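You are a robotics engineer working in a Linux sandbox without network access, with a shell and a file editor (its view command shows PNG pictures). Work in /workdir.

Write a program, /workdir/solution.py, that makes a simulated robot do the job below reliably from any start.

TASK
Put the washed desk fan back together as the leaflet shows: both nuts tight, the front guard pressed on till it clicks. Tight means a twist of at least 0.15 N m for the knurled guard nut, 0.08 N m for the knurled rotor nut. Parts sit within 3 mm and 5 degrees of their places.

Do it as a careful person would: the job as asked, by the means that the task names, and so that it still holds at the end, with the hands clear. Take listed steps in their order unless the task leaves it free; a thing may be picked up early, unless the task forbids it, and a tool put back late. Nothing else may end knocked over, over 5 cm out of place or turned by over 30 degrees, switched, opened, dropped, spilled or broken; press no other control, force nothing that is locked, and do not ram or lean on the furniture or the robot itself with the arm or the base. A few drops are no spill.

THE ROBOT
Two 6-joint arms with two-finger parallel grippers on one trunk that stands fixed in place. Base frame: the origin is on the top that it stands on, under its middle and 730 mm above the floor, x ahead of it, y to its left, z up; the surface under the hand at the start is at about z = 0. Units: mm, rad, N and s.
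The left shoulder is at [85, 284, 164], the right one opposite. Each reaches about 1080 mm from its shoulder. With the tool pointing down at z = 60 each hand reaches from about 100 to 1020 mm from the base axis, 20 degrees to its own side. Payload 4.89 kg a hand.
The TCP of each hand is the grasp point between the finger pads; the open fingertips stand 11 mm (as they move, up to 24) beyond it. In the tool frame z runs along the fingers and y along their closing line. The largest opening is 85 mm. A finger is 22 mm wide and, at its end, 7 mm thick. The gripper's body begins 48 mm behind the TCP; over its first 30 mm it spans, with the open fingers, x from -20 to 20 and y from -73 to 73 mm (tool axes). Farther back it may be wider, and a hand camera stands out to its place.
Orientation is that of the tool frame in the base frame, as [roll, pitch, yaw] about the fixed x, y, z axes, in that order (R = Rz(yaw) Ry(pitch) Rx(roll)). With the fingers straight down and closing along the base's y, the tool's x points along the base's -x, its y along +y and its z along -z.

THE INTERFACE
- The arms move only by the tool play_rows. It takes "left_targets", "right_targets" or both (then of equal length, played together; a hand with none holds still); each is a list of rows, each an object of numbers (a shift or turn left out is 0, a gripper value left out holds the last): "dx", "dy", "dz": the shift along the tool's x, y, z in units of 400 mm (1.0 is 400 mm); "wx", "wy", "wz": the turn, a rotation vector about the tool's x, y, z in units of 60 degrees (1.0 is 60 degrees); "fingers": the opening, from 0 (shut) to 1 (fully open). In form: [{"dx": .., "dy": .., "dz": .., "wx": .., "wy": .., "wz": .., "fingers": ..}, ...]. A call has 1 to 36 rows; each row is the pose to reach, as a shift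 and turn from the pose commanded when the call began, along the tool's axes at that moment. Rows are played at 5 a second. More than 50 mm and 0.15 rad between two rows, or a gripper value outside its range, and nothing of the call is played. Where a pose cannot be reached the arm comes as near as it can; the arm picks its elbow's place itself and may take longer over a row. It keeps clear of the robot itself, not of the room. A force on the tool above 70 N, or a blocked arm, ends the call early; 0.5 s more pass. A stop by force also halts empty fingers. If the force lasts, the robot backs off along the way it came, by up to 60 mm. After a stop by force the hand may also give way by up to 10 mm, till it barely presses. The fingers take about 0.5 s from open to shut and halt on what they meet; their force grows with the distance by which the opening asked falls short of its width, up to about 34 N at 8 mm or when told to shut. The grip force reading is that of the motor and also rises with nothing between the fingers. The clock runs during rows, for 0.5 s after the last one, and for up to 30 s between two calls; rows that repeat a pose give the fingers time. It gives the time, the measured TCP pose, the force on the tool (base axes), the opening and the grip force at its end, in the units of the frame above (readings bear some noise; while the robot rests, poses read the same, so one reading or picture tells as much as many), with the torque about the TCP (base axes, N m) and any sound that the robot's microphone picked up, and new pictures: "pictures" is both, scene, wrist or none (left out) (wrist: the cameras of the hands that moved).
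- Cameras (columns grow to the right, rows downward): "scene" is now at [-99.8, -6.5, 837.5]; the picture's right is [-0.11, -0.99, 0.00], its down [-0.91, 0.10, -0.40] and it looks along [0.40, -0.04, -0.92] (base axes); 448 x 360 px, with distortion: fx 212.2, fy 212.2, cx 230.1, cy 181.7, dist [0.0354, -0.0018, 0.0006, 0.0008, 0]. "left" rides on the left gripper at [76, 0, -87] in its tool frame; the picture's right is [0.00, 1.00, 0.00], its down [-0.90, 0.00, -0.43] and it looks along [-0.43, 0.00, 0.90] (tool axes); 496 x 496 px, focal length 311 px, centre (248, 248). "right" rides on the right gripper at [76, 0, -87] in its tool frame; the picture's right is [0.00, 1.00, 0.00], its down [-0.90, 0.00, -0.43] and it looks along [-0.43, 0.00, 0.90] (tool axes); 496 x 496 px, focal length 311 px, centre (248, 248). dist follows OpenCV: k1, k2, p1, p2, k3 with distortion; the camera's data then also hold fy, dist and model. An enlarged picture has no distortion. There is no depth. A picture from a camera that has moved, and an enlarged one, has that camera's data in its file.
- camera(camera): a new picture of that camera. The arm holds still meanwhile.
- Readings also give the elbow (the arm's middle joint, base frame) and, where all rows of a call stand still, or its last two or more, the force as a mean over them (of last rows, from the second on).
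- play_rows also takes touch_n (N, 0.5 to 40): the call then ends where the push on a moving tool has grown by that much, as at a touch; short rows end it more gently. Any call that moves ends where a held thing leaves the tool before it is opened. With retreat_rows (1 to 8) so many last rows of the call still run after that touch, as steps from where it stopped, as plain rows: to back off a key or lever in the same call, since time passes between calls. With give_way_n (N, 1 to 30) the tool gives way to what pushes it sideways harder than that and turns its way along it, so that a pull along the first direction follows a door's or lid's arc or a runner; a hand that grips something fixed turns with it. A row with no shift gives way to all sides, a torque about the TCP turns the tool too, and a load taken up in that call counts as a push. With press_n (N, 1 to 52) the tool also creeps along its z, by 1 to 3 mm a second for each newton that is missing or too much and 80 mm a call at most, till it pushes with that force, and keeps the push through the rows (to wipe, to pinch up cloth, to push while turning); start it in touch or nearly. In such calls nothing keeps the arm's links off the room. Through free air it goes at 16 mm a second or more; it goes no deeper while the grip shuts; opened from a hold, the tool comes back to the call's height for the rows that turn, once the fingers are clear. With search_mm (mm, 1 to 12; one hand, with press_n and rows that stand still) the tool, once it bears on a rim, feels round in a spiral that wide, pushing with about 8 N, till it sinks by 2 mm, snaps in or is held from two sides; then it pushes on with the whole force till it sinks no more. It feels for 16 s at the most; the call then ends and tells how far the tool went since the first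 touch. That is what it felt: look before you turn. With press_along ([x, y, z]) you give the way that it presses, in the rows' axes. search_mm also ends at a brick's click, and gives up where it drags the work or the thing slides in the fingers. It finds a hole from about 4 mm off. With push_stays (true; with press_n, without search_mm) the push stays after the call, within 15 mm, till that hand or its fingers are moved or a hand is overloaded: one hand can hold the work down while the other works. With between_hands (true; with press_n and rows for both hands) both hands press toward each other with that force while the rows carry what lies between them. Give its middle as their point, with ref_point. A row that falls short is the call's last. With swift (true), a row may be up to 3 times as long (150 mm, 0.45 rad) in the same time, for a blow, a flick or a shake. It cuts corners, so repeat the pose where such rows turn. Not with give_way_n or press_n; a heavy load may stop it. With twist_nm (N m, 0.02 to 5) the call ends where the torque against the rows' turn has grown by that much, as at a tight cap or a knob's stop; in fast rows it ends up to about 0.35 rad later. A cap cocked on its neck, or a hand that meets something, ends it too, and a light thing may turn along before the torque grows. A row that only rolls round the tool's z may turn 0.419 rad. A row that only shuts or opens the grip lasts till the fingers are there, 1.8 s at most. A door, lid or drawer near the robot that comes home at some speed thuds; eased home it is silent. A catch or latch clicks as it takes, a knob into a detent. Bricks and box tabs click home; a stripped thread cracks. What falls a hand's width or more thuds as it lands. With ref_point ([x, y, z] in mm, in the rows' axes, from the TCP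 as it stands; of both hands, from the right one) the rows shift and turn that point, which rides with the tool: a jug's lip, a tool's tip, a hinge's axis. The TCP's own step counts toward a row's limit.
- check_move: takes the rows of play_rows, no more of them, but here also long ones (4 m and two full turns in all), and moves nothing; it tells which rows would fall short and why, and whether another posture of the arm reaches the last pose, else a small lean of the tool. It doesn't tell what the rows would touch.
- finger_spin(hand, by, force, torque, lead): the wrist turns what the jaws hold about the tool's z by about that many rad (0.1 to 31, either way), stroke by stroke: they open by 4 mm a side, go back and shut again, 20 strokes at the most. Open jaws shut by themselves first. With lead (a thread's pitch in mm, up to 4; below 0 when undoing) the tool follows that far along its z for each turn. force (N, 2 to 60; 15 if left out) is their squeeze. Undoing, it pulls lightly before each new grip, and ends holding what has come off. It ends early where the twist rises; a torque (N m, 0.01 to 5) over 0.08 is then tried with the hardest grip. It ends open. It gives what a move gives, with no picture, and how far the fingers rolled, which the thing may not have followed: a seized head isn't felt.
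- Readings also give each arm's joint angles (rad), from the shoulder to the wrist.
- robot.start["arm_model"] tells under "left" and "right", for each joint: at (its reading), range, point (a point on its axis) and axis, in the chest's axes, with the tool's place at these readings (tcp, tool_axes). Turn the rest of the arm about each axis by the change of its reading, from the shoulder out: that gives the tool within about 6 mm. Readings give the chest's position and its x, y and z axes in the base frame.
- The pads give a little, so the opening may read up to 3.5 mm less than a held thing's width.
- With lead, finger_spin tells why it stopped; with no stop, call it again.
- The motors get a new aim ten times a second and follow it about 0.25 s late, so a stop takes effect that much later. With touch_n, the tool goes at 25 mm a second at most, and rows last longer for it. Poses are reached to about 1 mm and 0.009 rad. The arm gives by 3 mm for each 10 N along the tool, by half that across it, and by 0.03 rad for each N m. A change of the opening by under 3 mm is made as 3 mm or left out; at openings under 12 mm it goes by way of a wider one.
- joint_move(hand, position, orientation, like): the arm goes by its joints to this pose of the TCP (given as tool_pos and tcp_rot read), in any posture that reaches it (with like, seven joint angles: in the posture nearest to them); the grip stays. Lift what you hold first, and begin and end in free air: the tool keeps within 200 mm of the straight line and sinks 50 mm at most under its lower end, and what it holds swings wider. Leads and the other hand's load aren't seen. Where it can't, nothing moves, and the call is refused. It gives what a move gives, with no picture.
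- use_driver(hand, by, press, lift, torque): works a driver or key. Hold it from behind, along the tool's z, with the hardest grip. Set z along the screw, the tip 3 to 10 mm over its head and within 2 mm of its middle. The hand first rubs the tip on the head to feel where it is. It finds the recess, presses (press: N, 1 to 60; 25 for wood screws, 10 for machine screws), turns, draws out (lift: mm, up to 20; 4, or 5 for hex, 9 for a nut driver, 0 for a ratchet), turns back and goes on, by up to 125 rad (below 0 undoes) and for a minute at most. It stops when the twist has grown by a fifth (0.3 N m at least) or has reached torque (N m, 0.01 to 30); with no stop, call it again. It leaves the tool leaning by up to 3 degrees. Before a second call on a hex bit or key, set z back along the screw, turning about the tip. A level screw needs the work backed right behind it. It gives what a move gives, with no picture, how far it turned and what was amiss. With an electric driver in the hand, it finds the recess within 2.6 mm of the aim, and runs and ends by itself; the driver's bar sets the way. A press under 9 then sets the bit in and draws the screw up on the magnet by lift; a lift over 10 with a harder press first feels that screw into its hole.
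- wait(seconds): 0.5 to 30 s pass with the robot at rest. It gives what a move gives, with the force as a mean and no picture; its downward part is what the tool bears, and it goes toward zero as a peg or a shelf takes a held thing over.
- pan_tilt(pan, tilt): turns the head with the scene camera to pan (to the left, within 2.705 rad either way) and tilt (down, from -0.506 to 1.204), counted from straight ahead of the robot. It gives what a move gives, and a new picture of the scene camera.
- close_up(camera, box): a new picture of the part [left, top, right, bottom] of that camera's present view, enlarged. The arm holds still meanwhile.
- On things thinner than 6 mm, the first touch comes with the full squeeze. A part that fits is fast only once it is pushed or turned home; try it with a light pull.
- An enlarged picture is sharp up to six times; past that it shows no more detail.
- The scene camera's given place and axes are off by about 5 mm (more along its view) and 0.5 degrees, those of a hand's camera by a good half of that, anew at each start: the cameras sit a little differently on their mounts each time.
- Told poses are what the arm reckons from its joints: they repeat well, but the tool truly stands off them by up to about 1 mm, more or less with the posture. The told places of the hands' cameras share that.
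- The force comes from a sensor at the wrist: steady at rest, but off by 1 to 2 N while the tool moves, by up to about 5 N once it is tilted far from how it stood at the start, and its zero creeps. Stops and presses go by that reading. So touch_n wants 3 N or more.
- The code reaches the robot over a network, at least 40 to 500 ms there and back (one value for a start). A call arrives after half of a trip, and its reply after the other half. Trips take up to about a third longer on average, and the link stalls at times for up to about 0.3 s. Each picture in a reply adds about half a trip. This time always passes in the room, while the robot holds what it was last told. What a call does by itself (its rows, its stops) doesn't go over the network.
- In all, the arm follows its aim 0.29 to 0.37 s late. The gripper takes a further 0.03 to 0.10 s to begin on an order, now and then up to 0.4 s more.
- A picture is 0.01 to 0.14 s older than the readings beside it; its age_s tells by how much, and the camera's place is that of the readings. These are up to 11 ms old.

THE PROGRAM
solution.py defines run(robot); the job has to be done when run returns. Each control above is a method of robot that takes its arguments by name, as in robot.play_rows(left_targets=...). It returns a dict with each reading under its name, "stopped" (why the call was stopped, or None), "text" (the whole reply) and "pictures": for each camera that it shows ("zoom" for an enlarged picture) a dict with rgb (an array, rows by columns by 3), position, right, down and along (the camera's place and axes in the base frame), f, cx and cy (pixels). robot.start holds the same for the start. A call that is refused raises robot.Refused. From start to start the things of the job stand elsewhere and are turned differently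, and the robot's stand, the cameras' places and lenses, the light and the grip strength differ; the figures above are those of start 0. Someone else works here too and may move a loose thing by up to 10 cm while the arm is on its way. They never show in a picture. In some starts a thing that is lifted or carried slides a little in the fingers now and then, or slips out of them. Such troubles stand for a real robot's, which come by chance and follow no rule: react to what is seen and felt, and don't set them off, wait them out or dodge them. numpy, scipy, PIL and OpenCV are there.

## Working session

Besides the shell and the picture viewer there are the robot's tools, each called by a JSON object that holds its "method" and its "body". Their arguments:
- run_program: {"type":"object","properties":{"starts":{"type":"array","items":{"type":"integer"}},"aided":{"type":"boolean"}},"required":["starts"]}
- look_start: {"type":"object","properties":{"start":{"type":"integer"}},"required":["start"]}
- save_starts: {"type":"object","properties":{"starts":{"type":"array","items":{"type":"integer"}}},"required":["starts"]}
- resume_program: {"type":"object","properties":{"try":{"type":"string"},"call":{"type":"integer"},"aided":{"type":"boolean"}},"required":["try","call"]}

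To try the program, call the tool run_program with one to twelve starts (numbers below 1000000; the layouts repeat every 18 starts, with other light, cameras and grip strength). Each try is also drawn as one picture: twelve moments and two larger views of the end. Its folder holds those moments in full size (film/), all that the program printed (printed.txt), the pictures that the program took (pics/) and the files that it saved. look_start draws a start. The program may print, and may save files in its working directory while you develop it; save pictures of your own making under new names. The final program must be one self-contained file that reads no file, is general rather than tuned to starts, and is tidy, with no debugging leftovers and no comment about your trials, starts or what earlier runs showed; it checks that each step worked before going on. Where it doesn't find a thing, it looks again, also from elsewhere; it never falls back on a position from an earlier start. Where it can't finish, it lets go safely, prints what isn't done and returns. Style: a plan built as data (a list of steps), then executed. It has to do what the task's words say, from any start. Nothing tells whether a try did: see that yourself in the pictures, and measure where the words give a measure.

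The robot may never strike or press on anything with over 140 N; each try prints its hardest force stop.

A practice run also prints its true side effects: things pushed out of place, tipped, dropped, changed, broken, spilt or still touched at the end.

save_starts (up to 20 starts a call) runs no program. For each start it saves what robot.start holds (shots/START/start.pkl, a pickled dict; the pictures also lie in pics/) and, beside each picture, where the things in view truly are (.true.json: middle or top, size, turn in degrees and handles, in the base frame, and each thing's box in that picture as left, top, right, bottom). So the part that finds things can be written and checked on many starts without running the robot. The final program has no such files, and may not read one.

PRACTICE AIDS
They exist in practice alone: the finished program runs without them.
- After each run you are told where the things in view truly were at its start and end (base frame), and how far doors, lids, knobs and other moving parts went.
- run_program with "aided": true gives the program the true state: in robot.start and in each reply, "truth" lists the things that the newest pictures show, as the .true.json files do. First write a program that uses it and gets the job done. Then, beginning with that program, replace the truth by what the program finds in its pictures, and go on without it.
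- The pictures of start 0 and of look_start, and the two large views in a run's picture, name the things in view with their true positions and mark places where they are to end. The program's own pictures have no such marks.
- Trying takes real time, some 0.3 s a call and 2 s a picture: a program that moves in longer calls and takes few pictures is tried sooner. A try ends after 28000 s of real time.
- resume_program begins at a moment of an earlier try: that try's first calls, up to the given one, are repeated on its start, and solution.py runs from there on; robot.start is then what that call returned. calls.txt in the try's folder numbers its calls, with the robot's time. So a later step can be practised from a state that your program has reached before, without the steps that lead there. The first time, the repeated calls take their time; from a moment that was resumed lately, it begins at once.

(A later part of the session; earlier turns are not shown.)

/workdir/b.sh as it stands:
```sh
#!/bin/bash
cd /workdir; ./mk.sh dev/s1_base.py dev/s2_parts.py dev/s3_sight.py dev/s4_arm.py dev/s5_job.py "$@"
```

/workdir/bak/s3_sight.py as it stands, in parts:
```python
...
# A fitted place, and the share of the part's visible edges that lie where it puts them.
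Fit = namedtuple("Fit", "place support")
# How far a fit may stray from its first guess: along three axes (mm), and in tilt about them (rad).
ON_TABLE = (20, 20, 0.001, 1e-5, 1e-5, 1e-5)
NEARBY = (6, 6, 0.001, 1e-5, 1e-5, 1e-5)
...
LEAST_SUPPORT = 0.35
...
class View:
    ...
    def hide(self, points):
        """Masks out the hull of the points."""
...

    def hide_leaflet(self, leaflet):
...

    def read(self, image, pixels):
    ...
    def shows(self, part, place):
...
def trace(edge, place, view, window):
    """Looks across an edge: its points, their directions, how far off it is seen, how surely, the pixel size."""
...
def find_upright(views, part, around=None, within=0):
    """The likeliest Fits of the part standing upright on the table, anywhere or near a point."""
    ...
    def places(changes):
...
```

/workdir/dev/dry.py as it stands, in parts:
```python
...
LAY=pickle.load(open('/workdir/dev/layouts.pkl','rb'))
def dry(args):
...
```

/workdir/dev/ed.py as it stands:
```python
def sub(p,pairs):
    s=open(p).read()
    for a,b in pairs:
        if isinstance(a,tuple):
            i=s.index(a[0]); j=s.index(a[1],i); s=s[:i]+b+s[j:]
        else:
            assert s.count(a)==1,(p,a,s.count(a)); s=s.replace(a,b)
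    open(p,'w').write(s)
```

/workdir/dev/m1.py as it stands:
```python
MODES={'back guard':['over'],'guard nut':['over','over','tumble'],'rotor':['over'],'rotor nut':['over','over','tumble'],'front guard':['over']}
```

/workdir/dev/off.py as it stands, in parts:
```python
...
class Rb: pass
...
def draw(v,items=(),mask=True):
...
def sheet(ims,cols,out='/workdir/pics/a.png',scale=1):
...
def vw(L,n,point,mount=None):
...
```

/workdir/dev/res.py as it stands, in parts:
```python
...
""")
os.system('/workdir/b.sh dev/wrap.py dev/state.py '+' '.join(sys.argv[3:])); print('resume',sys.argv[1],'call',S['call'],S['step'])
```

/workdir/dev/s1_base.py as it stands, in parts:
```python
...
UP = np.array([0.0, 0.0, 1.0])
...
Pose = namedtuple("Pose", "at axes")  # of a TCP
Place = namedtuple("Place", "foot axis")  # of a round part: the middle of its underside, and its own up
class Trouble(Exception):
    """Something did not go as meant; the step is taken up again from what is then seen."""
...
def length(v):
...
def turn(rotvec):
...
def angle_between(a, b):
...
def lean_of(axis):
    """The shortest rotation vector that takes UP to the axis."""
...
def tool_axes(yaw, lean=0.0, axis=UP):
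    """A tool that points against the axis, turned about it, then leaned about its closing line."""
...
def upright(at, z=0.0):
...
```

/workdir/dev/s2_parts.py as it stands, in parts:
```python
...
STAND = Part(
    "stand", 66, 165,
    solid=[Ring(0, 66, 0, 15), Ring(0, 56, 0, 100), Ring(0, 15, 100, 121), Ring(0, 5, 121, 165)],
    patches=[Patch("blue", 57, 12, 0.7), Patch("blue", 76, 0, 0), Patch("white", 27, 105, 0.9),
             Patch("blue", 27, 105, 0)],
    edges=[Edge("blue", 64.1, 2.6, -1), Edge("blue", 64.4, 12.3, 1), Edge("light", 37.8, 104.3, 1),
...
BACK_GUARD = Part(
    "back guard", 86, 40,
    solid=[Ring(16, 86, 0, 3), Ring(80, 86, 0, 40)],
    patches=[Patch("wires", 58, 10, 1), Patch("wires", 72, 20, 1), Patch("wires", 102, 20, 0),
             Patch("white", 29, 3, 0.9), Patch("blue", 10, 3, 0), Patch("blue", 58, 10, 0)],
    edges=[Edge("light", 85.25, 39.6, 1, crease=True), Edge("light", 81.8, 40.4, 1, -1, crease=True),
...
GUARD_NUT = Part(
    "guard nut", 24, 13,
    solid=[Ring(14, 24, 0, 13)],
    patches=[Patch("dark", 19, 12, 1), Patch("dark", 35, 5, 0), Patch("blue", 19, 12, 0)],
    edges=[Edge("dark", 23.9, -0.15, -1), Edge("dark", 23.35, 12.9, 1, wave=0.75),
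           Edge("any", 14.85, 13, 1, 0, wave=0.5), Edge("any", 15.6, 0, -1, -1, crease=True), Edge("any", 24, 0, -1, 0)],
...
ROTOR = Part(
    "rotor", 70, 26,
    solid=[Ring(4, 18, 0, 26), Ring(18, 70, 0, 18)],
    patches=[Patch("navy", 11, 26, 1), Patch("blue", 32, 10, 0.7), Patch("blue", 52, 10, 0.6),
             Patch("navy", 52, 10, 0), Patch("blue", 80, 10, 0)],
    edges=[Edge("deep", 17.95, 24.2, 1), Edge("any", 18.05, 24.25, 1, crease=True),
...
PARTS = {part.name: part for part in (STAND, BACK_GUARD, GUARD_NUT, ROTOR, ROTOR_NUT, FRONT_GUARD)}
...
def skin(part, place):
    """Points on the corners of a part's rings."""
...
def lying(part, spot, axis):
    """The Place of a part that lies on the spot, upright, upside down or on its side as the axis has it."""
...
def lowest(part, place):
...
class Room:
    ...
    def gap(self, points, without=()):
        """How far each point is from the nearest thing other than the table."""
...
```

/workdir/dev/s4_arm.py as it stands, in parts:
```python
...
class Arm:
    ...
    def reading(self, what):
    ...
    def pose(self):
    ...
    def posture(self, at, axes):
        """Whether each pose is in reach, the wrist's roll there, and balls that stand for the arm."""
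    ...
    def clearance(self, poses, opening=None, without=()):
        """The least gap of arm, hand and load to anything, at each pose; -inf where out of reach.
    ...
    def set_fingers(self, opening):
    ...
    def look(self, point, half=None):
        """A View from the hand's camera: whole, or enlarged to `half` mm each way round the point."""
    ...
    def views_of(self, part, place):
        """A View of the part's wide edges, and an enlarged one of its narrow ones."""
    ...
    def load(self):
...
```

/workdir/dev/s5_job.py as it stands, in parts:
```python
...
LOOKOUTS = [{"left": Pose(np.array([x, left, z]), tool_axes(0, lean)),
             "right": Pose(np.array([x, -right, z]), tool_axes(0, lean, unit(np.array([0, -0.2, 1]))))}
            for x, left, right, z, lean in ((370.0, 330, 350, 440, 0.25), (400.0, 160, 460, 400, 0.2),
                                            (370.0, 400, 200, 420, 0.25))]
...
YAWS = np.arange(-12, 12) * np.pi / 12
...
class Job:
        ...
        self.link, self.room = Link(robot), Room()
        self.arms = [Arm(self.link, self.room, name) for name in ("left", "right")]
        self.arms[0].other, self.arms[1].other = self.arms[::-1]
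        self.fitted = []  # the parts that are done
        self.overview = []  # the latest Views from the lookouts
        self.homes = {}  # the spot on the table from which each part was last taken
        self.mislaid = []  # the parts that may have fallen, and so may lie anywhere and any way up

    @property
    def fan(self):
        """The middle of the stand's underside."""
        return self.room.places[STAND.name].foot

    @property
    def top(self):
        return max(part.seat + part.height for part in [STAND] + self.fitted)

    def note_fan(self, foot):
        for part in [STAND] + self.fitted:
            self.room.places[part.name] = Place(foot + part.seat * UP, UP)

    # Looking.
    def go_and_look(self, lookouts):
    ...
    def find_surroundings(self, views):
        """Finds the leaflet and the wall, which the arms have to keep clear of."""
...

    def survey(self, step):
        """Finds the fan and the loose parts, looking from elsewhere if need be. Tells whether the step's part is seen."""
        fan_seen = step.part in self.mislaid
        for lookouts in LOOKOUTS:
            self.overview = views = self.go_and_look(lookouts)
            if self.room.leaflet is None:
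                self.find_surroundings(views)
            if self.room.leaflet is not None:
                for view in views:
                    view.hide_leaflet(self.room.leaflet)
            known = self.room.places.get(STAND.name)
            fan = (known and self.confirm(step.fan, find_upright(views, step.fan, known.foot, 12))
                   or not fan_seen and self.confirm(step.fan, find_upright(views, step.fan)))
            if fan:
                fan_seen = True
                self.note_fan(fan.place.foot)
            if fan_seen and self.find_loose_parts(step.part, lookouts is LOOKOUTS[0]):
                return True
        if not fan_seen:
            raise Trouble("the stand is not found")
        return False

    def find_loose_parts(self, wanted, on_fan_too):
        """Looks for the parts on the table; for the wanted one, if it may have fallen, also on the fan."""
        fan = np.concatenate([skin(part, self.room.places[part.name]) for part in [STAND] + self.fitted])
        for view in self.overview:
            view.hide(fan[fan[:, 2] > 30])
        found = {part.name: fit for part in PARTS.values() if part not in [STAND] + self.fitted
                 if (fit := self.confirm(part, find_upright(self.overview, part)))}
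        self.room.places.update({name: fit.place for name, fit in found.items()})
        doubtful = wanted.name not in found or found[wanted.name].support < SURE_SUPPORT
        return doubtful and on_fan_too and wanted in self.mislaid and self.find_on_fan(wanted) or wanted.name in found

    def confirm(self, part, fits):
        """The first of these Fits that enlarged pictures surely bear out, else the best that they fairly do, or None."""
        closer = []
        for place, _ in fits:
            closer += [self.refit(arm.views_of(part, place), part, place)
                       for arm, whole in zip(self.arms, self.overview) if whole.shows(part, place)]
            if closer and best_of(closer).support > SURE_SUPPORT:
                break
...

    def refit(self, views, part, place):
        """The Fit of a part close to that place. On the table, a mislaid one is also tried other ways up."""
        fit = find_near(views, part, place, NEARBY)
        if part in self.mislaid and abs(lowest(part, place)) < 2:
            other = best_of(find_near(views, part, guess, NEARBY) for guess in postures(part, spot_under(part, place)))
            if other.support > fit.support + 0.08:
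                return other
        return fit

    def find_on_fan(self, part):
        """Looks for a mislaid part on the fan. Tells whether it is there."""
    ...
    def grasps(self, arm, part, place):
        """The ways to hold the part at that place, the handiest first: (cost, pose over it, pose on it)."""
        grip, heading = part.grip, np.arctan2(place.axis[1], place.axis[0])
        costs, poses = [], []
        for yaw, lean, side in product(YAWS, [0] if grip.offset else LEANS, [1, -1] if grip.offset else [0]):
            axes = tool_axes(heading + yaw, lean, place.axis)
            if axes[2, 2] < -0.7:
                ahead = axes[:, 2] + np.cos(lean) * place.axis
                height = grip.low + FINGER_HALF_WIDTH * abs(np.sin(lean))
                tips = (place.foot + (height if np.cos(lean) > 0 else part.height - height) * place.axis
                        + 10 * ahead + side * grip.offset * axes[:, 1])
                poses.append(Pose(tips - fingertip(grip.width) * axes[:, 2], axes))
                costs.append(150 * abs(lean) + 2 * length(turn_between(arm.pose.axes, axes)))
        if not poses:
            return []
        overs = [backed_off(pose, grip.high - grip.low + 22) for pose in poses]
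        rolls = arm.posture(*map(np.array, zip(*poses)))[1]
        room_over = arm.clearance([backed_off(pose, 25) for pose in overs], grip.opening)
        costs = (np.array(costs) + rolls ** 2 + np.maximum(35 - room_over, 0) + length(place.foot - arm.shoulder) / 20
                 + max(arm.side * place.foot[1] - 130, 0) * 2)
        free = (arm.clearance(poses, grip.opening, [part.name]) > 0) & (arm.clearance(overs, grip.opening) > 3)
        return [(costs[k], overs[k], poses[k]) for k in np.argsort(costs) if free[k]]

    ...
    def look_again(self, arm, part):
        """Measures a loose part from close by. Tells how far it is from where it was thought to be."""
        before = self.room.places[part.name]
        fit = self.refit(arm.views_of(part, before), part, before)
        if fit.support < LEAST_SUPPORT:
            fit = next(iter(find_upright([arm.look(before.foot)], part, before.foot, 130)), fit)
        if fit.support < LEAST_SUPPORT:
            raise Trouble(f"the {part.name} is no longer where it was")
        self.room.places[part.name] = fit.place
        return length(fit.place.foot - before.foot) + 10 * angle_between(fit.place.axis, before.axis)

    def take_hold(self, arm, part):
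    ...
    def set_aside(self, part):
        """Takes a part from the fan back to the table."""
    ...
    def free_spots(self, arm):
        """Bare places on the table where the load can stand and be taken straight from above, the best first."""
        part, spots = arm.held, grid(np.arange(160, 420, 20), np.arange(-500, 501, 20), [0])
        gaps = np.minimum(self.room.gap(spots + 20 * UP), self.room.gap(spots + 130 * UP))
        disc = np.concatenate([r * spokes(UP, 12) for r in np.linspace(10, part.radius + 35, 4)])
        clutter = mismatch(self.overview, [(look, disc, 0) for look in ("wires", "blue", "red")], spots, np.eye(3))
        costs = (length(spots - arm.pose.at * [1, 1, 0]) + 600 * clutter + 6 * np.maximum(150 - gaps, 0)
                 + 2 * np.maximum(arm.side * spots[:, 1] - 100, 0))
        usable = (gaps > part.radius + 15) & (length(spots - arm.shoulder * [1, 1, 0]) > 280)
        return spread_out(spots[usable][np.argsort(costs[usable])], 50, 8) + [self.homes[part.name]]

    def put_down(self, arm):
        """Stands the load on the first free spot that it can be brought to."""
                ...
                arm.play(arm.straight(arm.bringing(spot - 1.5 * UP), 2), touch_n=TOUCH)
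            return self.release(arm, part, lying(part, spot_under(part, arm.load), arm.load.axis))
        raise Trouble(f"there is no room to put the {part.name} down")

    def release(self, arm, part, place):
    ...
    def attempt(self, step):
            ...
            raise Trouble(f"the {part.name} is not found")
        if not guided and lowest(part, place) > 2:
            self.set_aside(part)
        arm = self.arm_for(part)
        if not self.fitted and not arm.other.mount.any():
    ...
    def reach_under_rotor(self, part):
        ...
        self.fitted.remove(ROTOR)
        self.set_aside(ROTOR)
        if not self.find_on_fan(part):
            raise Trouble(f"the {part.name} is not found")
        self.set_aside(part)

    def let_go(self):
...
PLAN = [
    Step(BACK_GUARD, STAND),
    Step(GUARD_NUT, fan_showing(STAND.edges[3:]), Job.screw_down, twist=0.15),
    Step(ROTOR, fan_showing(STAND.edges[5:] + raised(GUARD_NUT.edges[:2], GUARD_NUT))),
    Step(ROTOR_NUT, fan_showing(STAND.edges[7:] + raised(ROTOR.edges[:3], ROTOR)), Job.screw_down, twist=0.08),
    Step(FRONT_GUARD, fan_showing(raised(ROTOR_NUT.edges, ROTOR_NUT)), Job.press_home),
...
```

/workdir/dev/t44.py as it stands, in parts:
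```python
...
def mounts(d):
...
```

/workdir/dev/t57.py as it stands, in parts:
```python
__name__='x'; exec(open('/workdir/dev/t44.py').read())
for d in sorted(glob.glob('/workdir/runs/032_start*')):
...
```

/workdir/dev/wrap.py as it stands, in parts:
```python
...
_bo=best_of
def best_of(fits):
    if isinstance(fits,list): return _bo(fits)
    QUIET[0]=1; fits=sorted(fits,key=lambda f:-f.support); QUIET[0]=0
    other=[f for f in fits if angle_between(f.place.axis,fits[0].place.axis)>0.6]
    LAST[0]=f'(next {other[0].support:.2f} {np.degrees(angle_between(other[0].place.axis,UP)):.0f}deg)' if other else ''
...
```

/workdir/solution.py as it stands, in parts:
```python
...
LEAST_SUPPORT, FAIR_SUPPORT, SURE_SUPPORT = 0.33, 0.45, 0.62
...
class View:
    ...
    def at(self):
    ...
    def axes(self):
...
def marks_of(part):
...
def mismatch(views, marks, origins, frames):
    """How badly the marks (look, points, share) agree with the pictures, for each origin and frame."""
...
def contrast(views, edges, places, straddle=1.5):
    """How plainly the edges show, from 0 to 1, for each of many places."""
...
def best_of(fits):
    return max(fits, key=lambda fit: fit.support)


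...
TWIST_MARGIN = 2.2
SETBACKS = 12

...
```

View /workdir/pics/a.png

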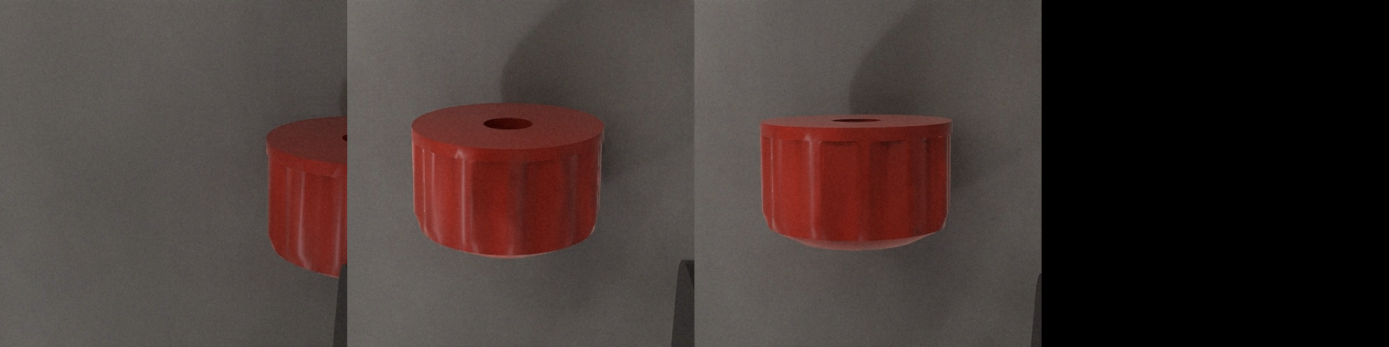

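```bash
cd /workdir && python3 - <<'E'
exec(open('dev/ed.py').read())
sub('dev/s3_sight.py',[('Fit = namedtuple("Fit", "place support")\n','Fit = namedtuple("Fit", "place support")\nUNSEEN = Fit(None, 0)\n'),
('    return max(fits, key=lambda fit: fit.support)','    return max(fits, key=lambda fit: fit.support, default=UNSEEN)')])
sub('dev/s5_job.py',[
('''    @property
    def top(self):''','''    @property
    def loose(self):
        return [part for part in PARTS.values() if part not in [STAND] + self.fitted]

    @property
    def top(self):'''),
(('    def survey(','    def refit('),'''    def survey(self, step):
        """Finds the fan and the loose parts, looking from elsewhere if need be. Tells whether the step's part is seen."""
        wanted = step.part
        fan_seen, found = wanted in self.mislaid, {part.name: UNSEEN for part in self.loose}
        for lookouts in LOOKOUTS:
            self.overview = self.go_and_look(lookouts)
            if self.room.leaflet is None:
                self.find_surroundings(self.overview)
            if self.room.leaflet is not None:
                for view in self.overview:
                    view.hide_leaflet(self.room.leaflet)
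            fan_seen = self.find_fan(step, anywhere=not fan_seen) or fan_seen
            if not fan_seen:
                continue
            self.find_loose_parts(found)
            if found[wanted.name].support > SURE_SUPPORT:
                break
            if wanted in self.mislaid and lookouts is LOOKOUTS[0] and self.find_on_fan(wanted):
                return True
        if not fan_seen:
            raise Trouble("the stand is not found")
        return found[wanted.name].support > FAIR_SUPPORT

    def find_fan(self, step, anywhere):
        """Looks for the fan in the overview, first where it last stood. Tells whether it is seen."""
        fit = UNSEEN
        if STAND.name in self.room.places:
            fit = self.confirm(step.fan, find_upright(self.overview, step.fan, self.fan, 12))
        if anywhere and fit.support <= FAIR_SUPPORT:
            fit = self.confirm(step.fan, find_upright(self.overview, step.fan))
        if fit.support > FAIR_SUPPORT:
            self.note_fan(fit.place.foot)
        return fit.support > FAIR_SUPPORT

    def find_loose_parts(self, found):
        """Looks in the overview for the parts on the table whose Fits in `found` are not yet sure."""
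        fan = np.concatenate([skin(part, self.room.places[part.name]) for part in [STAND] + self.fitted])
        for view in self.overview:
            view.hide(fan[fan[:, 2] > 30])
        for name, fit in found.items():
            if fit.support <= SURE_SUPPORT:
                found[name] = best_of([fit, self.confirm(PARTS[name], find_upright(self.overview, PARTS[name]))])
            if found[name].support > FAIR_SUPPORT:
                self.room.places[name] = found[name].place

    def confirm(self, part, fits):
        """Fits these again to enlarged pictures, till one is sure. Gives the best."""
        closer = []
        for place, _ in fits:
            closer += [self.refit(arm.views_of(part, place), part, place)
                       for arm, whole in zip(self.arms, self.overview) if whole.shows(part, place)]
            if best_of(closer).support > SURE_SUPPORT:
                break
        return best_of(closer)

'''),
('''        free = (arm.clearance(poses, grip.opening, [part.name]) > 0) & (arm.clearance(overs, grip.opening) > 3)''',
'''        free = np.minimum(arm.clearance(poses, grip.opening, [part.name]), arm.clearance(overs, grip.opening)) > 3'''),
('''        before = self.room.places[part.name]
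        fit = self.refit(arm.views_of(part, before), part, before)
        if fit.support < LEAST_SUPPORT:
            fit = next(iter(find_upright([arm.look(before.foot)], part, before.foot, 130)), fit)
        if fit.support < LEAST_SUPPORT:
            raise Trouble(f"the {part.name} is no longer where it was")
''','''        before = self.room.places[part.name]
        fit = self.refit(arm.views_of(part, before), part, before)
        if fit.support < LEAST_SUPPORT:
            for place, _ in find_upright([arm.look(before.foot)], part, before.foot, 130)[:1]:
                fit = self.refit(arm.views_of(part, place), part, place)
        if fit.support < LEAST_SUPPORT:
            self.lost = part
            raise Trouble(f"the {part.name} is no longer where it was")
'''.replace("            self.lost = part\n","            if lowest(part, before) > 2:\n                del self.room.places[part.name]\n")),
('''        if not guided and lowest(part, place) > 2:
            self.set_aside(part)
''','''        for other in self.loose:
            lies = self.room.places.get(other.name)
            if lies and lowest(other, lies) > 2 and not (guided and other is part):
                self.set_aside(other)
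'''),
('''        self.set_aside(ROTOR)
        if not self.find_on_fan(part):
            raise Trouble(f"the {part.name} is not found")
        self.set_aside(part)
''','''        self.set_aside(ROTOR)
        self.find_on_fan(part)
'''),
('''            return self.release(arm, part, lying(''','''            arm.set_fingers(arm.reading("opening") + 4)
            return self.release(arm, part, lying('''),
])
sub('dev/wrap.py',[("fits=sorted(fits,key=lambda f:-f.support); QUIET[0]=0","fits=sorted(fits,key=lambda f:-f.support); QUIET[0]=0\n    if not fits: return UNSEEN")])
E
grep -n "confirm\|find_upright" dev/wrap.py | head; cat > dev/t60.py <<'E'
import re,glob,collections,numpy as np
S=collections.defaultdict(list)
for f in glob.glob('/workdir/runs/034_*/trace.txt')+glob.glob('/workdir/runs/032_*/trace.txt'):
    insv=False; cur={}
    for l in open(f):
        if '> survey' in l: insv=True; cur={}
        elif insv and re.search(r'> (learn|measure_fan|take_hold|find_on|set_aside|reach)|! ',l):
            insv=False
            for k,v in cur.items(): S[k].append(v)
        elif insv and (m:=re.search(r'< refit (.*?) \[(.*?)\].* s(\d\.\d+) .*T\[(.*?)\]',l)):
            a=np.array(m.group(2).split(),float); b=np.array(m.group(4).split(),float)
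            k=(m.group(1),np.linalg.norm((a-b)[:2])<15); cur[k]=max(cur.get(k,0),float(m.group(3)))
for k in sorted(S): print(k,len(S[k]),np.percentile(S[k],[0,5,25,50,95,100]).round(2))
E
python3 dev/t60.py
```

```text
('back guard', np.False_) 1 [0.25 0.25 0.25 0.25 0.25 0.25]
('back guard', np.True_) 17 [0.62 0.72 0.83 0.93 0.97 0.98]
('front guard', np.False_) 1 [0.35 0.35 0.35 0.35 0.35 0.35]
('front guard', np.True_) 208 [0.63 0.77 0.8  0.81 0.9  0.92]
('guard nut', np.False_) 70 [0.33 0.46 0.5  0.54 0.66 0.73]
('guard nut', np.True_) 72 [0.51 0.52 0.69 0.75 0.81 0.99]
('rotor', np.False_) 17 [0.33 0.35 0.38 0.39 0.4  0.41]
('rotor', np.True_) 169 [0.67 0.75 0.77 0.8  0.88 0.9 ]
('rotor nut', np.True_) 162 [0.89 0.92 0.95 0.96 0.97 0.98]
('stand', np.False_) 7 [0.29 0.29 0.3  0.32 0.41 0.42]
('stand', np.True_) 209 [0.39 0.68 0.76 0.83 0.91 0.93]
```

```bash
cd /workdir && cat > dev/t61.py <<'E'
__name__='x'; exec(open('/workdir/dev/t44.py').read())
ims=[]; seen=set(); TR=[]
for d in sorted(glob.glob('/workdir/runs/034_*')):
    L=None
    for l in open(d+'/trace.txt'):
        m=re.search(r'^\[(\d+).*< refit guard nut \[(.*?)\] (\S+)deg s(\d\.\d+) .* d(\S+) T\[(.*?)\]',l)
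        if not m: continue
        a=np.array(m.group(2).split(),float); b=np.array(m.group(6).split(),float)
        if np.linalg.norm((a-b)[:2])<15: TR.append((float(m.group(4)),float(m.group(5)))); continue
        key=(d,tuple((a[:2]/30).round()))
        if float(m.group(4))<.45 or key in seen: continue
        seen.add(key); L=L or load(d); n=int(m.group(1)); v=vw(L,n,a); im=cv2.resize(draw(v),(250,250)); cv2.putText(im,f'{d[-2:]} {n} s{m.group(4)} d{m.group(5)} {m.group(3)}',(2,14),0,.5,(255,255,0),1); cv2.putText(im,f'{a.round()}',(2,30),0,.5,(255,255,0),1); ims.append(im)
TR=np.array(TR); print(np.percentile(TR,[0,5,25,50,75,95,100],axis=0).T); sheet(ims[:10],5)
E
python3 dev/t61.py
```

```text
[[0.25 0.52 0.74 0.79 0.82 0.89 0.95]
 [0.15 0.18 0.19 0.21 0.3  0.46 0.62]]
```

View /workdir/pics/a.png

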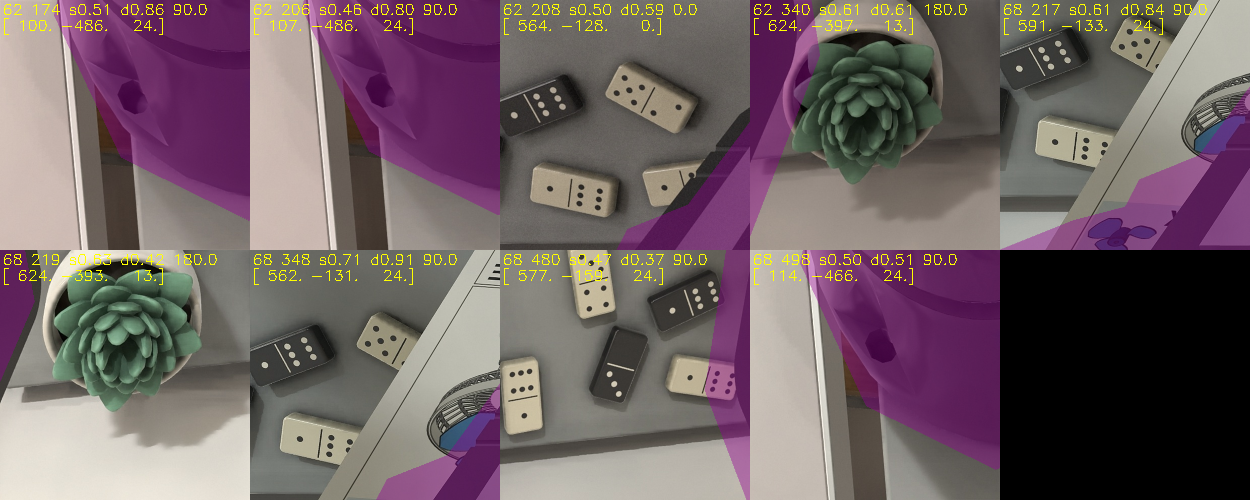

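```bash
cd /workdir && cat > dev/t62.py <<'E'
__name__='x'; exec(open('/workdir/dev/t44.py').read())
import collections
R=collections.defaultdict(list)
for d in sorted(glob.glob('/workdir/runs/034_*')):
    L=load(d); seen=set(); mm=mounts(d)
    for l in open(d+'/trace.txt'):
        m=re.search(r'^\[(\d+).*< refit (.*?) \[(.*?)\] (\S+)deg s(\d\.\d+) .* d(\S+) T\[(.*?)\]',l)
        if not m or float(m.group(5))<.45: continue
        part=PARTS[m.group(2)]
        if part is STAND: continue
        a=np.array(m.group(3).split(),float); b=np.array(m.group(7).split(),float); n=int(m.group(1)); ok=np.linalg.norm((a-b)[:2])<15
        key=(part.name,tuple((a[:2]/30).round()),L[n-1][2].get('camera'))
        if key in seen or L[n-1][3][L[n-1][2]['camera']+'_tool_pos'][2]<300: continue
        seen.add(key); ns=[n-1,n] if part.radius>80 else [n]
        v=[vw(L,k,a,mm.get(L[k-1][2]['camera'])) for k in ns]
        j=Job.__new__(Job); j.mislaid=[part]; f=j.refit(v,part,upright(a)) if part.radius<30 else Fit(upright(a),float(m.group(5)))
        fr=turn(lean_of(f.place.axis))[None]; M=marks_of(part)
        R[part.name,ok].append([f.support]+[mismatch(v,[x],f.place.foot[None],fr)[0] for x in M[:2]]+[mismatch(v,M,f.place.foot[None],fr)[0],contrast(v,part.edges,Place(f.place.foot[None],f.place.axis[None]))[0]])
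for k,v in R.items():
    v=np.array(v); print(k,len(v)); print(v if not k[1] else np.percentile(v,[0,10,50,90,100],axis=0).T)
E
python3 dev/t62.py
```

```text
('back guard', np.True_) 12
[[0.62 0.62 0.87 0.95 0.97]
 [0.   0.   0.   0.02 0.26]
 [0.   0.   0.01 0.18 0.44]
 [0.03 0.04 0.06 0.13 0.24]
 [0.2  0.21 0.49 0.83 0.87]]
('guard nut', np.True_) 15
[[0.59 0.7  0.76 0.8  0.82]
 [0.   0.   0.   0.03 0.07]
 [0.   0.   0.   0.04 0.08]
 [0.   0.   0.   0.03 0.06]
 [0.47 0.49 0.57 0.61 0.63]]
('rotor', np.True_) 19
[[0.67 0.77 0.83 0.88 0.89]
 [0.   0.   0.   0.   0.  ]
 [0.01 0.01 0.04 0.09 0.1 ]
 [0.03 0.04 0.13 0.21 0.25]
 [0.39 0.47 0.71 0.76 0.78]]
('rotor nut', np.True_) 12
[[0.86 0.94 0.95 0.96 0.97]
 [0.   0.   0.   0.   0.  ]
 [0.   0.   0.   0.   0.38]
 [0.   0.   0.   0.   0.27]
 [0.81 0.81 0.81 0.82 0.87]]
('front guard', np.True_) 10
[[0.64 0.64 0.79 0.81 0.81]
 [0.   0.   0.   0.   0.  ]
 [0.   0.   0.   0.   0.  ]
 [0.   0.   0.   0.04 0.22]
 [0.32 0.37 0.49 0.69 0.71]]
('guard nut', np.False_) 9
[[0.39 0.17 0.24 0.19 0.34]
 [0.34 0.17 0.2  0.17 0.42]
 [0.49 0.5  0.11 0.33 0.46]
 [0.62 0.48 0.19 0.3  0.66]
 [0.7  0.55 0.29 0.48 0.67]
 [0.65 0.48 0.36 0.35 0.6 ]
 [0.6  0.59 0.42 0.44 0.52]
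 [0.43 0.23 0.04 0.13 0.53]
 [0.53 0.41 0.3  0.31 0.61]]
```

```bash
cd /workdir && cat > dev/t63.py <<'E'
__name__='x'; exec(open('/workdir/dev/t44.py').read())
import collections
R=collections.defaultdict(list)
for d in sorted(glob.glob('/workdir/runs/034_*'))+sorted(glob.glob('/workdir/runs/031_*')):
    L=load(d); seen=set(); mm=mounts(d)
    for l in open(d+'/trace.txt'):
        if '> attempt' in l: step=[s for s in PLAN if s.part.name==l.split('attempt ')[1].strip()][0]
        m=re.search(r'^\[(\d+).*< (?:refit|find_near) (stand) \[(.*?)\] (\S+)deg s(\d\.\d+) .*d(\S+) T\[(.*?)\]',l)
        if not m or float(m.group(5))<.45: continue
        part=step.fan
        a=np.array(m.group(3).split(),float); n=int(m.group(1))
        if L[n-1][1]!='close_up' or L[n-2][1]!='close_up': continue
        key=(step.part.name,L[n-1][2].get('camera'))
        if key in seen or L[n-1][3][L[n-1][2]['camera']+'_tool_pos'][2]<330: continue
        seen.add(key); v=[vw(L,k,a+100*UP,mm.get(L[k-1][2]['camera'])) for k in (n-1,n)]
        R[step.part.name].append([float(m.group(5)),mismatch(v,marks_of(part)[:1],a[None],np.eye(3))[0]])
for k,v in R.items():
    v=np.array(v); print(k,len(v),np.percentile(v,[0,10,50,90,100],axis=0).T.round(2).tolist())
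E
python3 dev/t63.py
```

```text
back guard 25 [[0.5, 0.53, 0.67, 0.75, 0.77], [0.01, 0.02, 0.08, 0.2, 0.24]]
guard nut 24 [[0.59, 0.65, 0.73, 0.83, 0.87], [0.0, 0.0, 0.03, 0.59, 0.89]]
rotor 21 [[0.6, 0.69, 0.82, 0.86, 0.93], [0.0, 0.0, 0.04, 0.46, 0.64]]
rotor nut 21 [[0.64, 0.69, 0.78, 0.83, 0.91], [0.0, 0.0, 0.11, 0.47, 0.64]]
front guard 11 [[0.71, 0.76, 0.84, 0.91, 0.92], [0.0, 0.0, 0.15, 0.44, 0.64]]
```

```bash
cd /workdir && python3 - <<'E'
exec(open('dev/ed.py').read())
sub('dev/s3_sight.py',[('def best_of(fits):','''def has_colour(views, part, place):
    """Whether the part's own colour shows at that place."""
    return mismatch(views, marks_of(part)[:1], place.foot[None], turn(lean_of(place.axis)))[0] < 0.35


def best_of(fits):''')])
sub('dev/s5_job.py',[('''            closer += [self.refit(arm.views_of(part, place), part, place)
                       for arm, whole in zip(self.arms, self.overview) if whole.shows(part, place)]
''','''            for arm in [arm for arm, whole in zip(self.arms, self.overview) if whole.shows(part, place)]:
                views = arm.views_of(part, place)
                fit = self.refit(views, part, place)
                if part not in self.loose or has_colour(views, part, fit.place):
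                    closer.append(fit)
''')])
E
OMP_NUM_THREADS=1 OPENBLAS_NUM_THREADS=1 timeout 500 python3 dev/dry.py [0,1] | cut -c1-220; ./b.sh dev/wrap.py dev/m1.py dev/drop.py
```

```text
4 0 cpu7 |back gu detour7(1s) |guard n FAIL the guard nut cannot be taken from above
6 0 cpu11 |back gu |guard n detour7(0s) |rotor |rotor n |front g
8 0 cpu5 |back gu detour8(0s) |guard n |rotor |rotor n |front g
14 0 cpu5 |back gu detour8(0s) |guard n |rotor |rotor n |front g
4 1 cpu3 |back gu |guard n FAIL the guard nut cannot be taken from above
6 1 cpu4 |back gu |guard n detour8(0s) FAIL the guard nut cannot be taken from above
8 1 cpu6 |back gu detour8(0s) |guard n |rotor |rotor n |front g
14 1 cpu6 |back gu detour8(0s) |guard n |rotor |rotor n |front g
```

```bash
cd /workdir && cat > dev/t64.py <<'E'
__name__='x'; exec(open('/workdir/dev/dry.py').read())
_fs=Job.free_spots
def fs(j,arm):
    r=_fs(j,arm); print('held',arm.held.name,arm.name,'slant',np.degrees(angle_between(arm.in_hand.axis,-UP)).round(),arm.load.foot.round(),'spots',np.array(r)[:4,:2].tolist()); return r
Job.free_spots=fs
_rel=Job.release
def rel(j,arm,part,place):
    _rel(j,arm,part,place); print('  released',part.name,place.foot.round(),[[(round(c),round(np.degrees(angle_between(o.axes[:,2],-UP)))) for c,o,_ in j.grasps(a,part,place)[:2]] for a in j.arms] if place.foot[2]<5 else '')
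Job.release=rel
print({k:v.round() for k,v in LAY[4]['places'].items()},LAY[4]['leaflet'][0]); print(dry((4,0)))
E
python3 dev/t64.py
```

```text
{'stand': array([209., -51.,   0.]), 'back guard': array([195., 150.,   0.]), 'rotor': array([ 219., -456.,    0.]), 'guard nut': array([250., 327.,   0.]), 'rotor nut': array([361., 295.,   0.]), 'front guard': array([ 260., -247.,    0.])} [409.5 199.    0. ]
  released back guard [209. -51. 105.] 
held guard nut left slant 18.0 [258. 319.  33.] spots [[240.0, 180.0], [180.0, 160.0], [280.0, 140.0], [280.0, 220.0]]
  released guard nut [240. 180.   0.] [[(70, 18), (71, 18)], []]
held guard nut left slant 18.0 [245. 189.  33.] spots [[240.0, 180.0], [180.0, 160.0], [280.0, 140.0], [300.0, 200.0]]
  released guard nut [240. 180.   0.] [[(65, 18), (65, 18)], []]
held guard nut left slant 18.0 [248. 172.  33.] spots [[240.0, 180.0], [180.0, 160.0], [280.0, 140.0], [300.0, 200.0]]
  released guard nut [240. 180.   0.] [[(64, 18), (65, 18)], []]
held guard nut left slant 18.0 [248. 172.  33.] spots [[240.0, 180.0], [180.0, 160.0], [280.0, 140.0], [300.0, 200.0]]
  released guard nut [240. 180.   0.] [[(64, 18), (65, 18)], []]
held guard nut left slant 18.0 [248. 172.  33.] spots [[240.0, 180.0], [180.0, 160.0], [280.0, 140.0], [300.0, 200.0]]
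  released guard nut [240. 180.   0.] [[(64, 18), (65, 18)], []]
4 0 cpu11 |back gu detour7(1s) |guard n FAIL the guard nut cannot be taken from above
```

```bash
cd /workdir && cat >> dev/t64.py <<'E'
E
cat > dev/t65.py <<'E'
__name__='x'; exec(open('/workdir/dev/dry.py').read())
r=Rb(); r.start=pickle.load(open(f'/workdir/shots/4/start.pkl','rb')); j=Job(r); D=LAY[4]
j.room.leaflet=Pose(*D['leaflet']); j.room.left_wall=D['wall']; j.room.places={n:Place(f.copy(),UP) for n,f in D['places'].items()}; j.fitted=[BACK_GUARD]; j.note_fan(j.fan); j.room.places.pop('guard nut')
a=j.arms[0]; print(a.shoulder)
for y in range(400,-101,-40):
    print(y,[int(np.clip(a.clearance([Pose(np.array([x,y,24.]),tool_axes(w)) for w in YAWS],62).max(),-99,99)) for x in range(160,420,20)])
p=Pose(np.array([240,180,24.]),tool_axes(0)); ok,_,B=a.posture(p.at[None],p.axes[None]); print(ok,B[0,18:].round(),j.room.gap(B[0,18:,:3])-B[0,18:,3])
E
python3 dev/t65.py | head -42
```

```text
[ 60.  420.1 163.8]
400 [-99, -99, -99, -99, -99, -99, -99, -99, -99, -7, -12, -16, -19]
360 [-99, -99, -99, -99, -99, -99, -99, -99, -99, 6, 6, 5, 0]
320 [-99, -99, -99, -99, -99, -99, -99, -99, 6, 6, 6, 5, 0]
280 [-99, -99, -99, -99, -99, -99, -99, 6, 6, 6, 6, 6, 0]
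240 [-99, -99, -99, -99, -99, 6, 6, 6, 6, 6, 6, 6, 0]
200 [-99, -99, -99, 6, 6, 6, 6, 6, 6, 6, 6, 6, 0]
160 [-10, 1, 6, 6, 6, 6, 6, 6, 6, 6, 6, 6, 0]
120 [6, 6, 6, 6, 6, 6, 6, 6, 6, 6, 6, 6, 0]
80 [2, -5, -6, -5, -5, 3, 6, 6, 6, 6, 6, 6, 0]
40 [-24, -32, -36, -36, -31, -23, -12, -12, 6, 6, 6, 6, 0]
0 [-38, -38, -38, -38, -38, -38, -40, -23, -13, 3, 6, 6, 5]
-40 [-38, -38, -42, -41, -38, -38, -38, -36, -16, -5, 6, 6, 6]
-80 [-38, -38, -38, -38, -38, -38, -38, -32, -13, -5, 6, 6, 6]
[ True] [[-60. 315. 585.  64.]
 [-39. 357. 585.  64.]
 [-18. 399. 585.  64.]
 [  3. 441. 585.  64.]
 [  3. 441. 585.  52.]
 [ 29. 428. 545.  52.]
 [ 54. 415. 505.  52.]
 [ 80. 402. 465.  52.]
 [105. 390. 425.  52.]
 [131. 377. 385.  52.]
 [156. 364. 346.  52.]
 [182. 351. 306.  52.]
 [208. 338. 266.  52.]
 [214. 352. 266.  48.]
 [193. 309. 266.  48.]
 [172. 267. 266.  48.]
 [151. 225. 266.  48.]
 [137. 232. 266.  46.]
 [171. 214. 266.  46.]
 [206. 197. 266.  46.]
 [240. 180. 266.  46.]] [149.35 107.33  65.31  23.3   35.3   48.09  60.89  73.68  86.48  99.27 112.07 124.86 137.66 128.25 170.56 212.88 182.27 192.49 172.55 156.36 144.45]
```

```bash
cd /workdir && cat > dev/t64.py <<'E'
__name__='x'; exec(open('/workdir/dev/dry.py').read())
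_rel=Job.release
def rel(j,arm,part,place):
    _rel(j,arm,part,place)
    if part is GUARD_NUT:
        print(place,{k:v.foot.round() for k,v in j.room.places.items()})
        for z in (24,56,81): print(z,arm.clearance([Pose(place.foot+z*UP,tool_axes(w)) for w in YAWS],62,[part.name]).round(),arm.clearance([Pose(place.foot+z*UP,tool_axes(w)) for w in YAWS],62).round().max())
        print([(round(c),round(np.degrees(angle_between(o.axes[:,2],-UP)))) for c,o,_ in j.grasps(arm,part,place)[:40]]); sys.exit()
Job.release=rel
dry((4,0))
E
python3 dev/t64.py
```

```text
Place(foot=array([240., 180.,   0.]), axis=array([0., 0., 1.])) {'stand': array([209., -51.,   0.]), 'rotor': array([ 219., -456.,    0.]), 'rotor nut': array([361., 295.,   0.]), 'front guard': array([ 260., -247.,    0.]), 'back guard': array([209., -51., 105.]), 'guard nut': array([240., 180.,   0.])}
24 [  7.   7.   7.   7.   7.   7.   7.   7.   7.   7.   7.   7.   7.   7.   7.   7.   7.   7.   7.   7.   7.   7. -inf   7.] 7.0
56 [  1.   1.   1.   1.   1.   1.   1.   1.   1.   1.   1.   1.   1.   1.   1.   1.   1.   1.   1.   1.   1.   1. -inf   1.] 1.0
81 [-12. -12. -12. -12. -12. -12. -12. -12. -12. -12. -12. -12. -12. -12. -12. -12. -12. -12. -12. -12. -12. -12. -inf -12.] -12.0
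[(70, 18), (71, 18), (71, 18), (71, 9), (71, 9), (71, 18), (71, 9), (72, 9), (72, 9), (72, 18), (73, 18), (73, 18), (73, 18), (73, 9), (73, 9), (73, 18), (74, 18), (74, 18), (75, 9), (75, 9), (75, 9), (75, 9), (75, 9), (75, 9), (75, 18), (76, 9), (76, 18), (76, 9), (77, 9), (77, 18), (77, 18), (78, 9), (78, 9), (79, 18), (79, 9), (79, 9), (79, 18), (80, 18), (81, 9), (81, 18)]
```

```bash
cd /workdir && python3 - <<'E'
exec(open('dev/ed.py').read())
sub('dev/s5_job.py',[(('        costs = (length(spots - arm.pose.at','        usable ='),'''        overs = [Pose(spot + (part.grip.high + 65) * UP, tool_axes(yaw)) for spot, yaw in product(spots, YAWS[::8])]
        room_over = arm.clearance(overs).reshape(len(spots), -1).max(axis=1)
        costs = (length(spots - arm.pose.at * [1, 1, 0]) + 600 * clutter + 6 * np.maximum(150 - gaps, 0)
                 + 20 * np.clip(15 - room_over, 0, 40) + 2 * np.maximum(arm.side * spots[:, 1] - 100, 0))
''')])
E
OMP_NUM_THREADS=1 OPENBLAS_NUM_THREADS=1 timeout 570 python3 dev/dry.py [0,1,2] | cut -c1-220; ./b.sh dev/wrap.py dev/m1.py dev/drop.py
```

```text
4 0 cpu17 |back gu detour7(1s) |guard n detour7(1s) |rotor |rotor n |front g
6 0 cpu14 |back gu |guard n detour7(0s) |rotor |rotor n |front g
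8 0 cpu8 |back gu detour8(0s) |guard n |rotor |rotor n |front g
14 0 cpu7 |back gu detour8(0s) |guard n |rotor |rotor n |front g
4 1 cpu11 |back gu |guard n detour7(1s) |rotor |rotor n |front g
6 1 cpu14 |back gu |guard n detour8(0s) detour6(0s) |rotor |rotor n detour7(0s) |front g
8 1 cpu8 |back gu detour8(0s) |guard n |rotor |rotor n |front g
14 1 cpu8 |back gu detour8(0s) |guard n |rotor |rotor n |front g
6 2 cpu13 |back gu |guard n detour7(0s) |rotor |rotor n |front g
8 2 cpu19 |back gu detour8(0s) |guard n |rotor |rotor n |front g detour8(4s)
10 2 cpu13 |back gu |guard n nodetour(2s) detour7(1s) detour8(0s) |rotor |rotor n |front g
11 2 cpu24 |back gu |guard n |rotor |rotor n |front g nodetour(6s) detour8(5s)
14 2 cpu8 |back gu detour8(0s) |guard n |rotor |rotor n |front g
```

```bash
cd /workdir && echo "MODES={'back guard':['over'],'rotor':['over'],'front guard':['over']}" > dev/m3.py && ./b.sh dev/wrap.py dev/m3.py dev/drop.py && sed -i 's/^SETBACKS = 12/SETBACKS = 7/' solution.py
```

```text
(no output)
```

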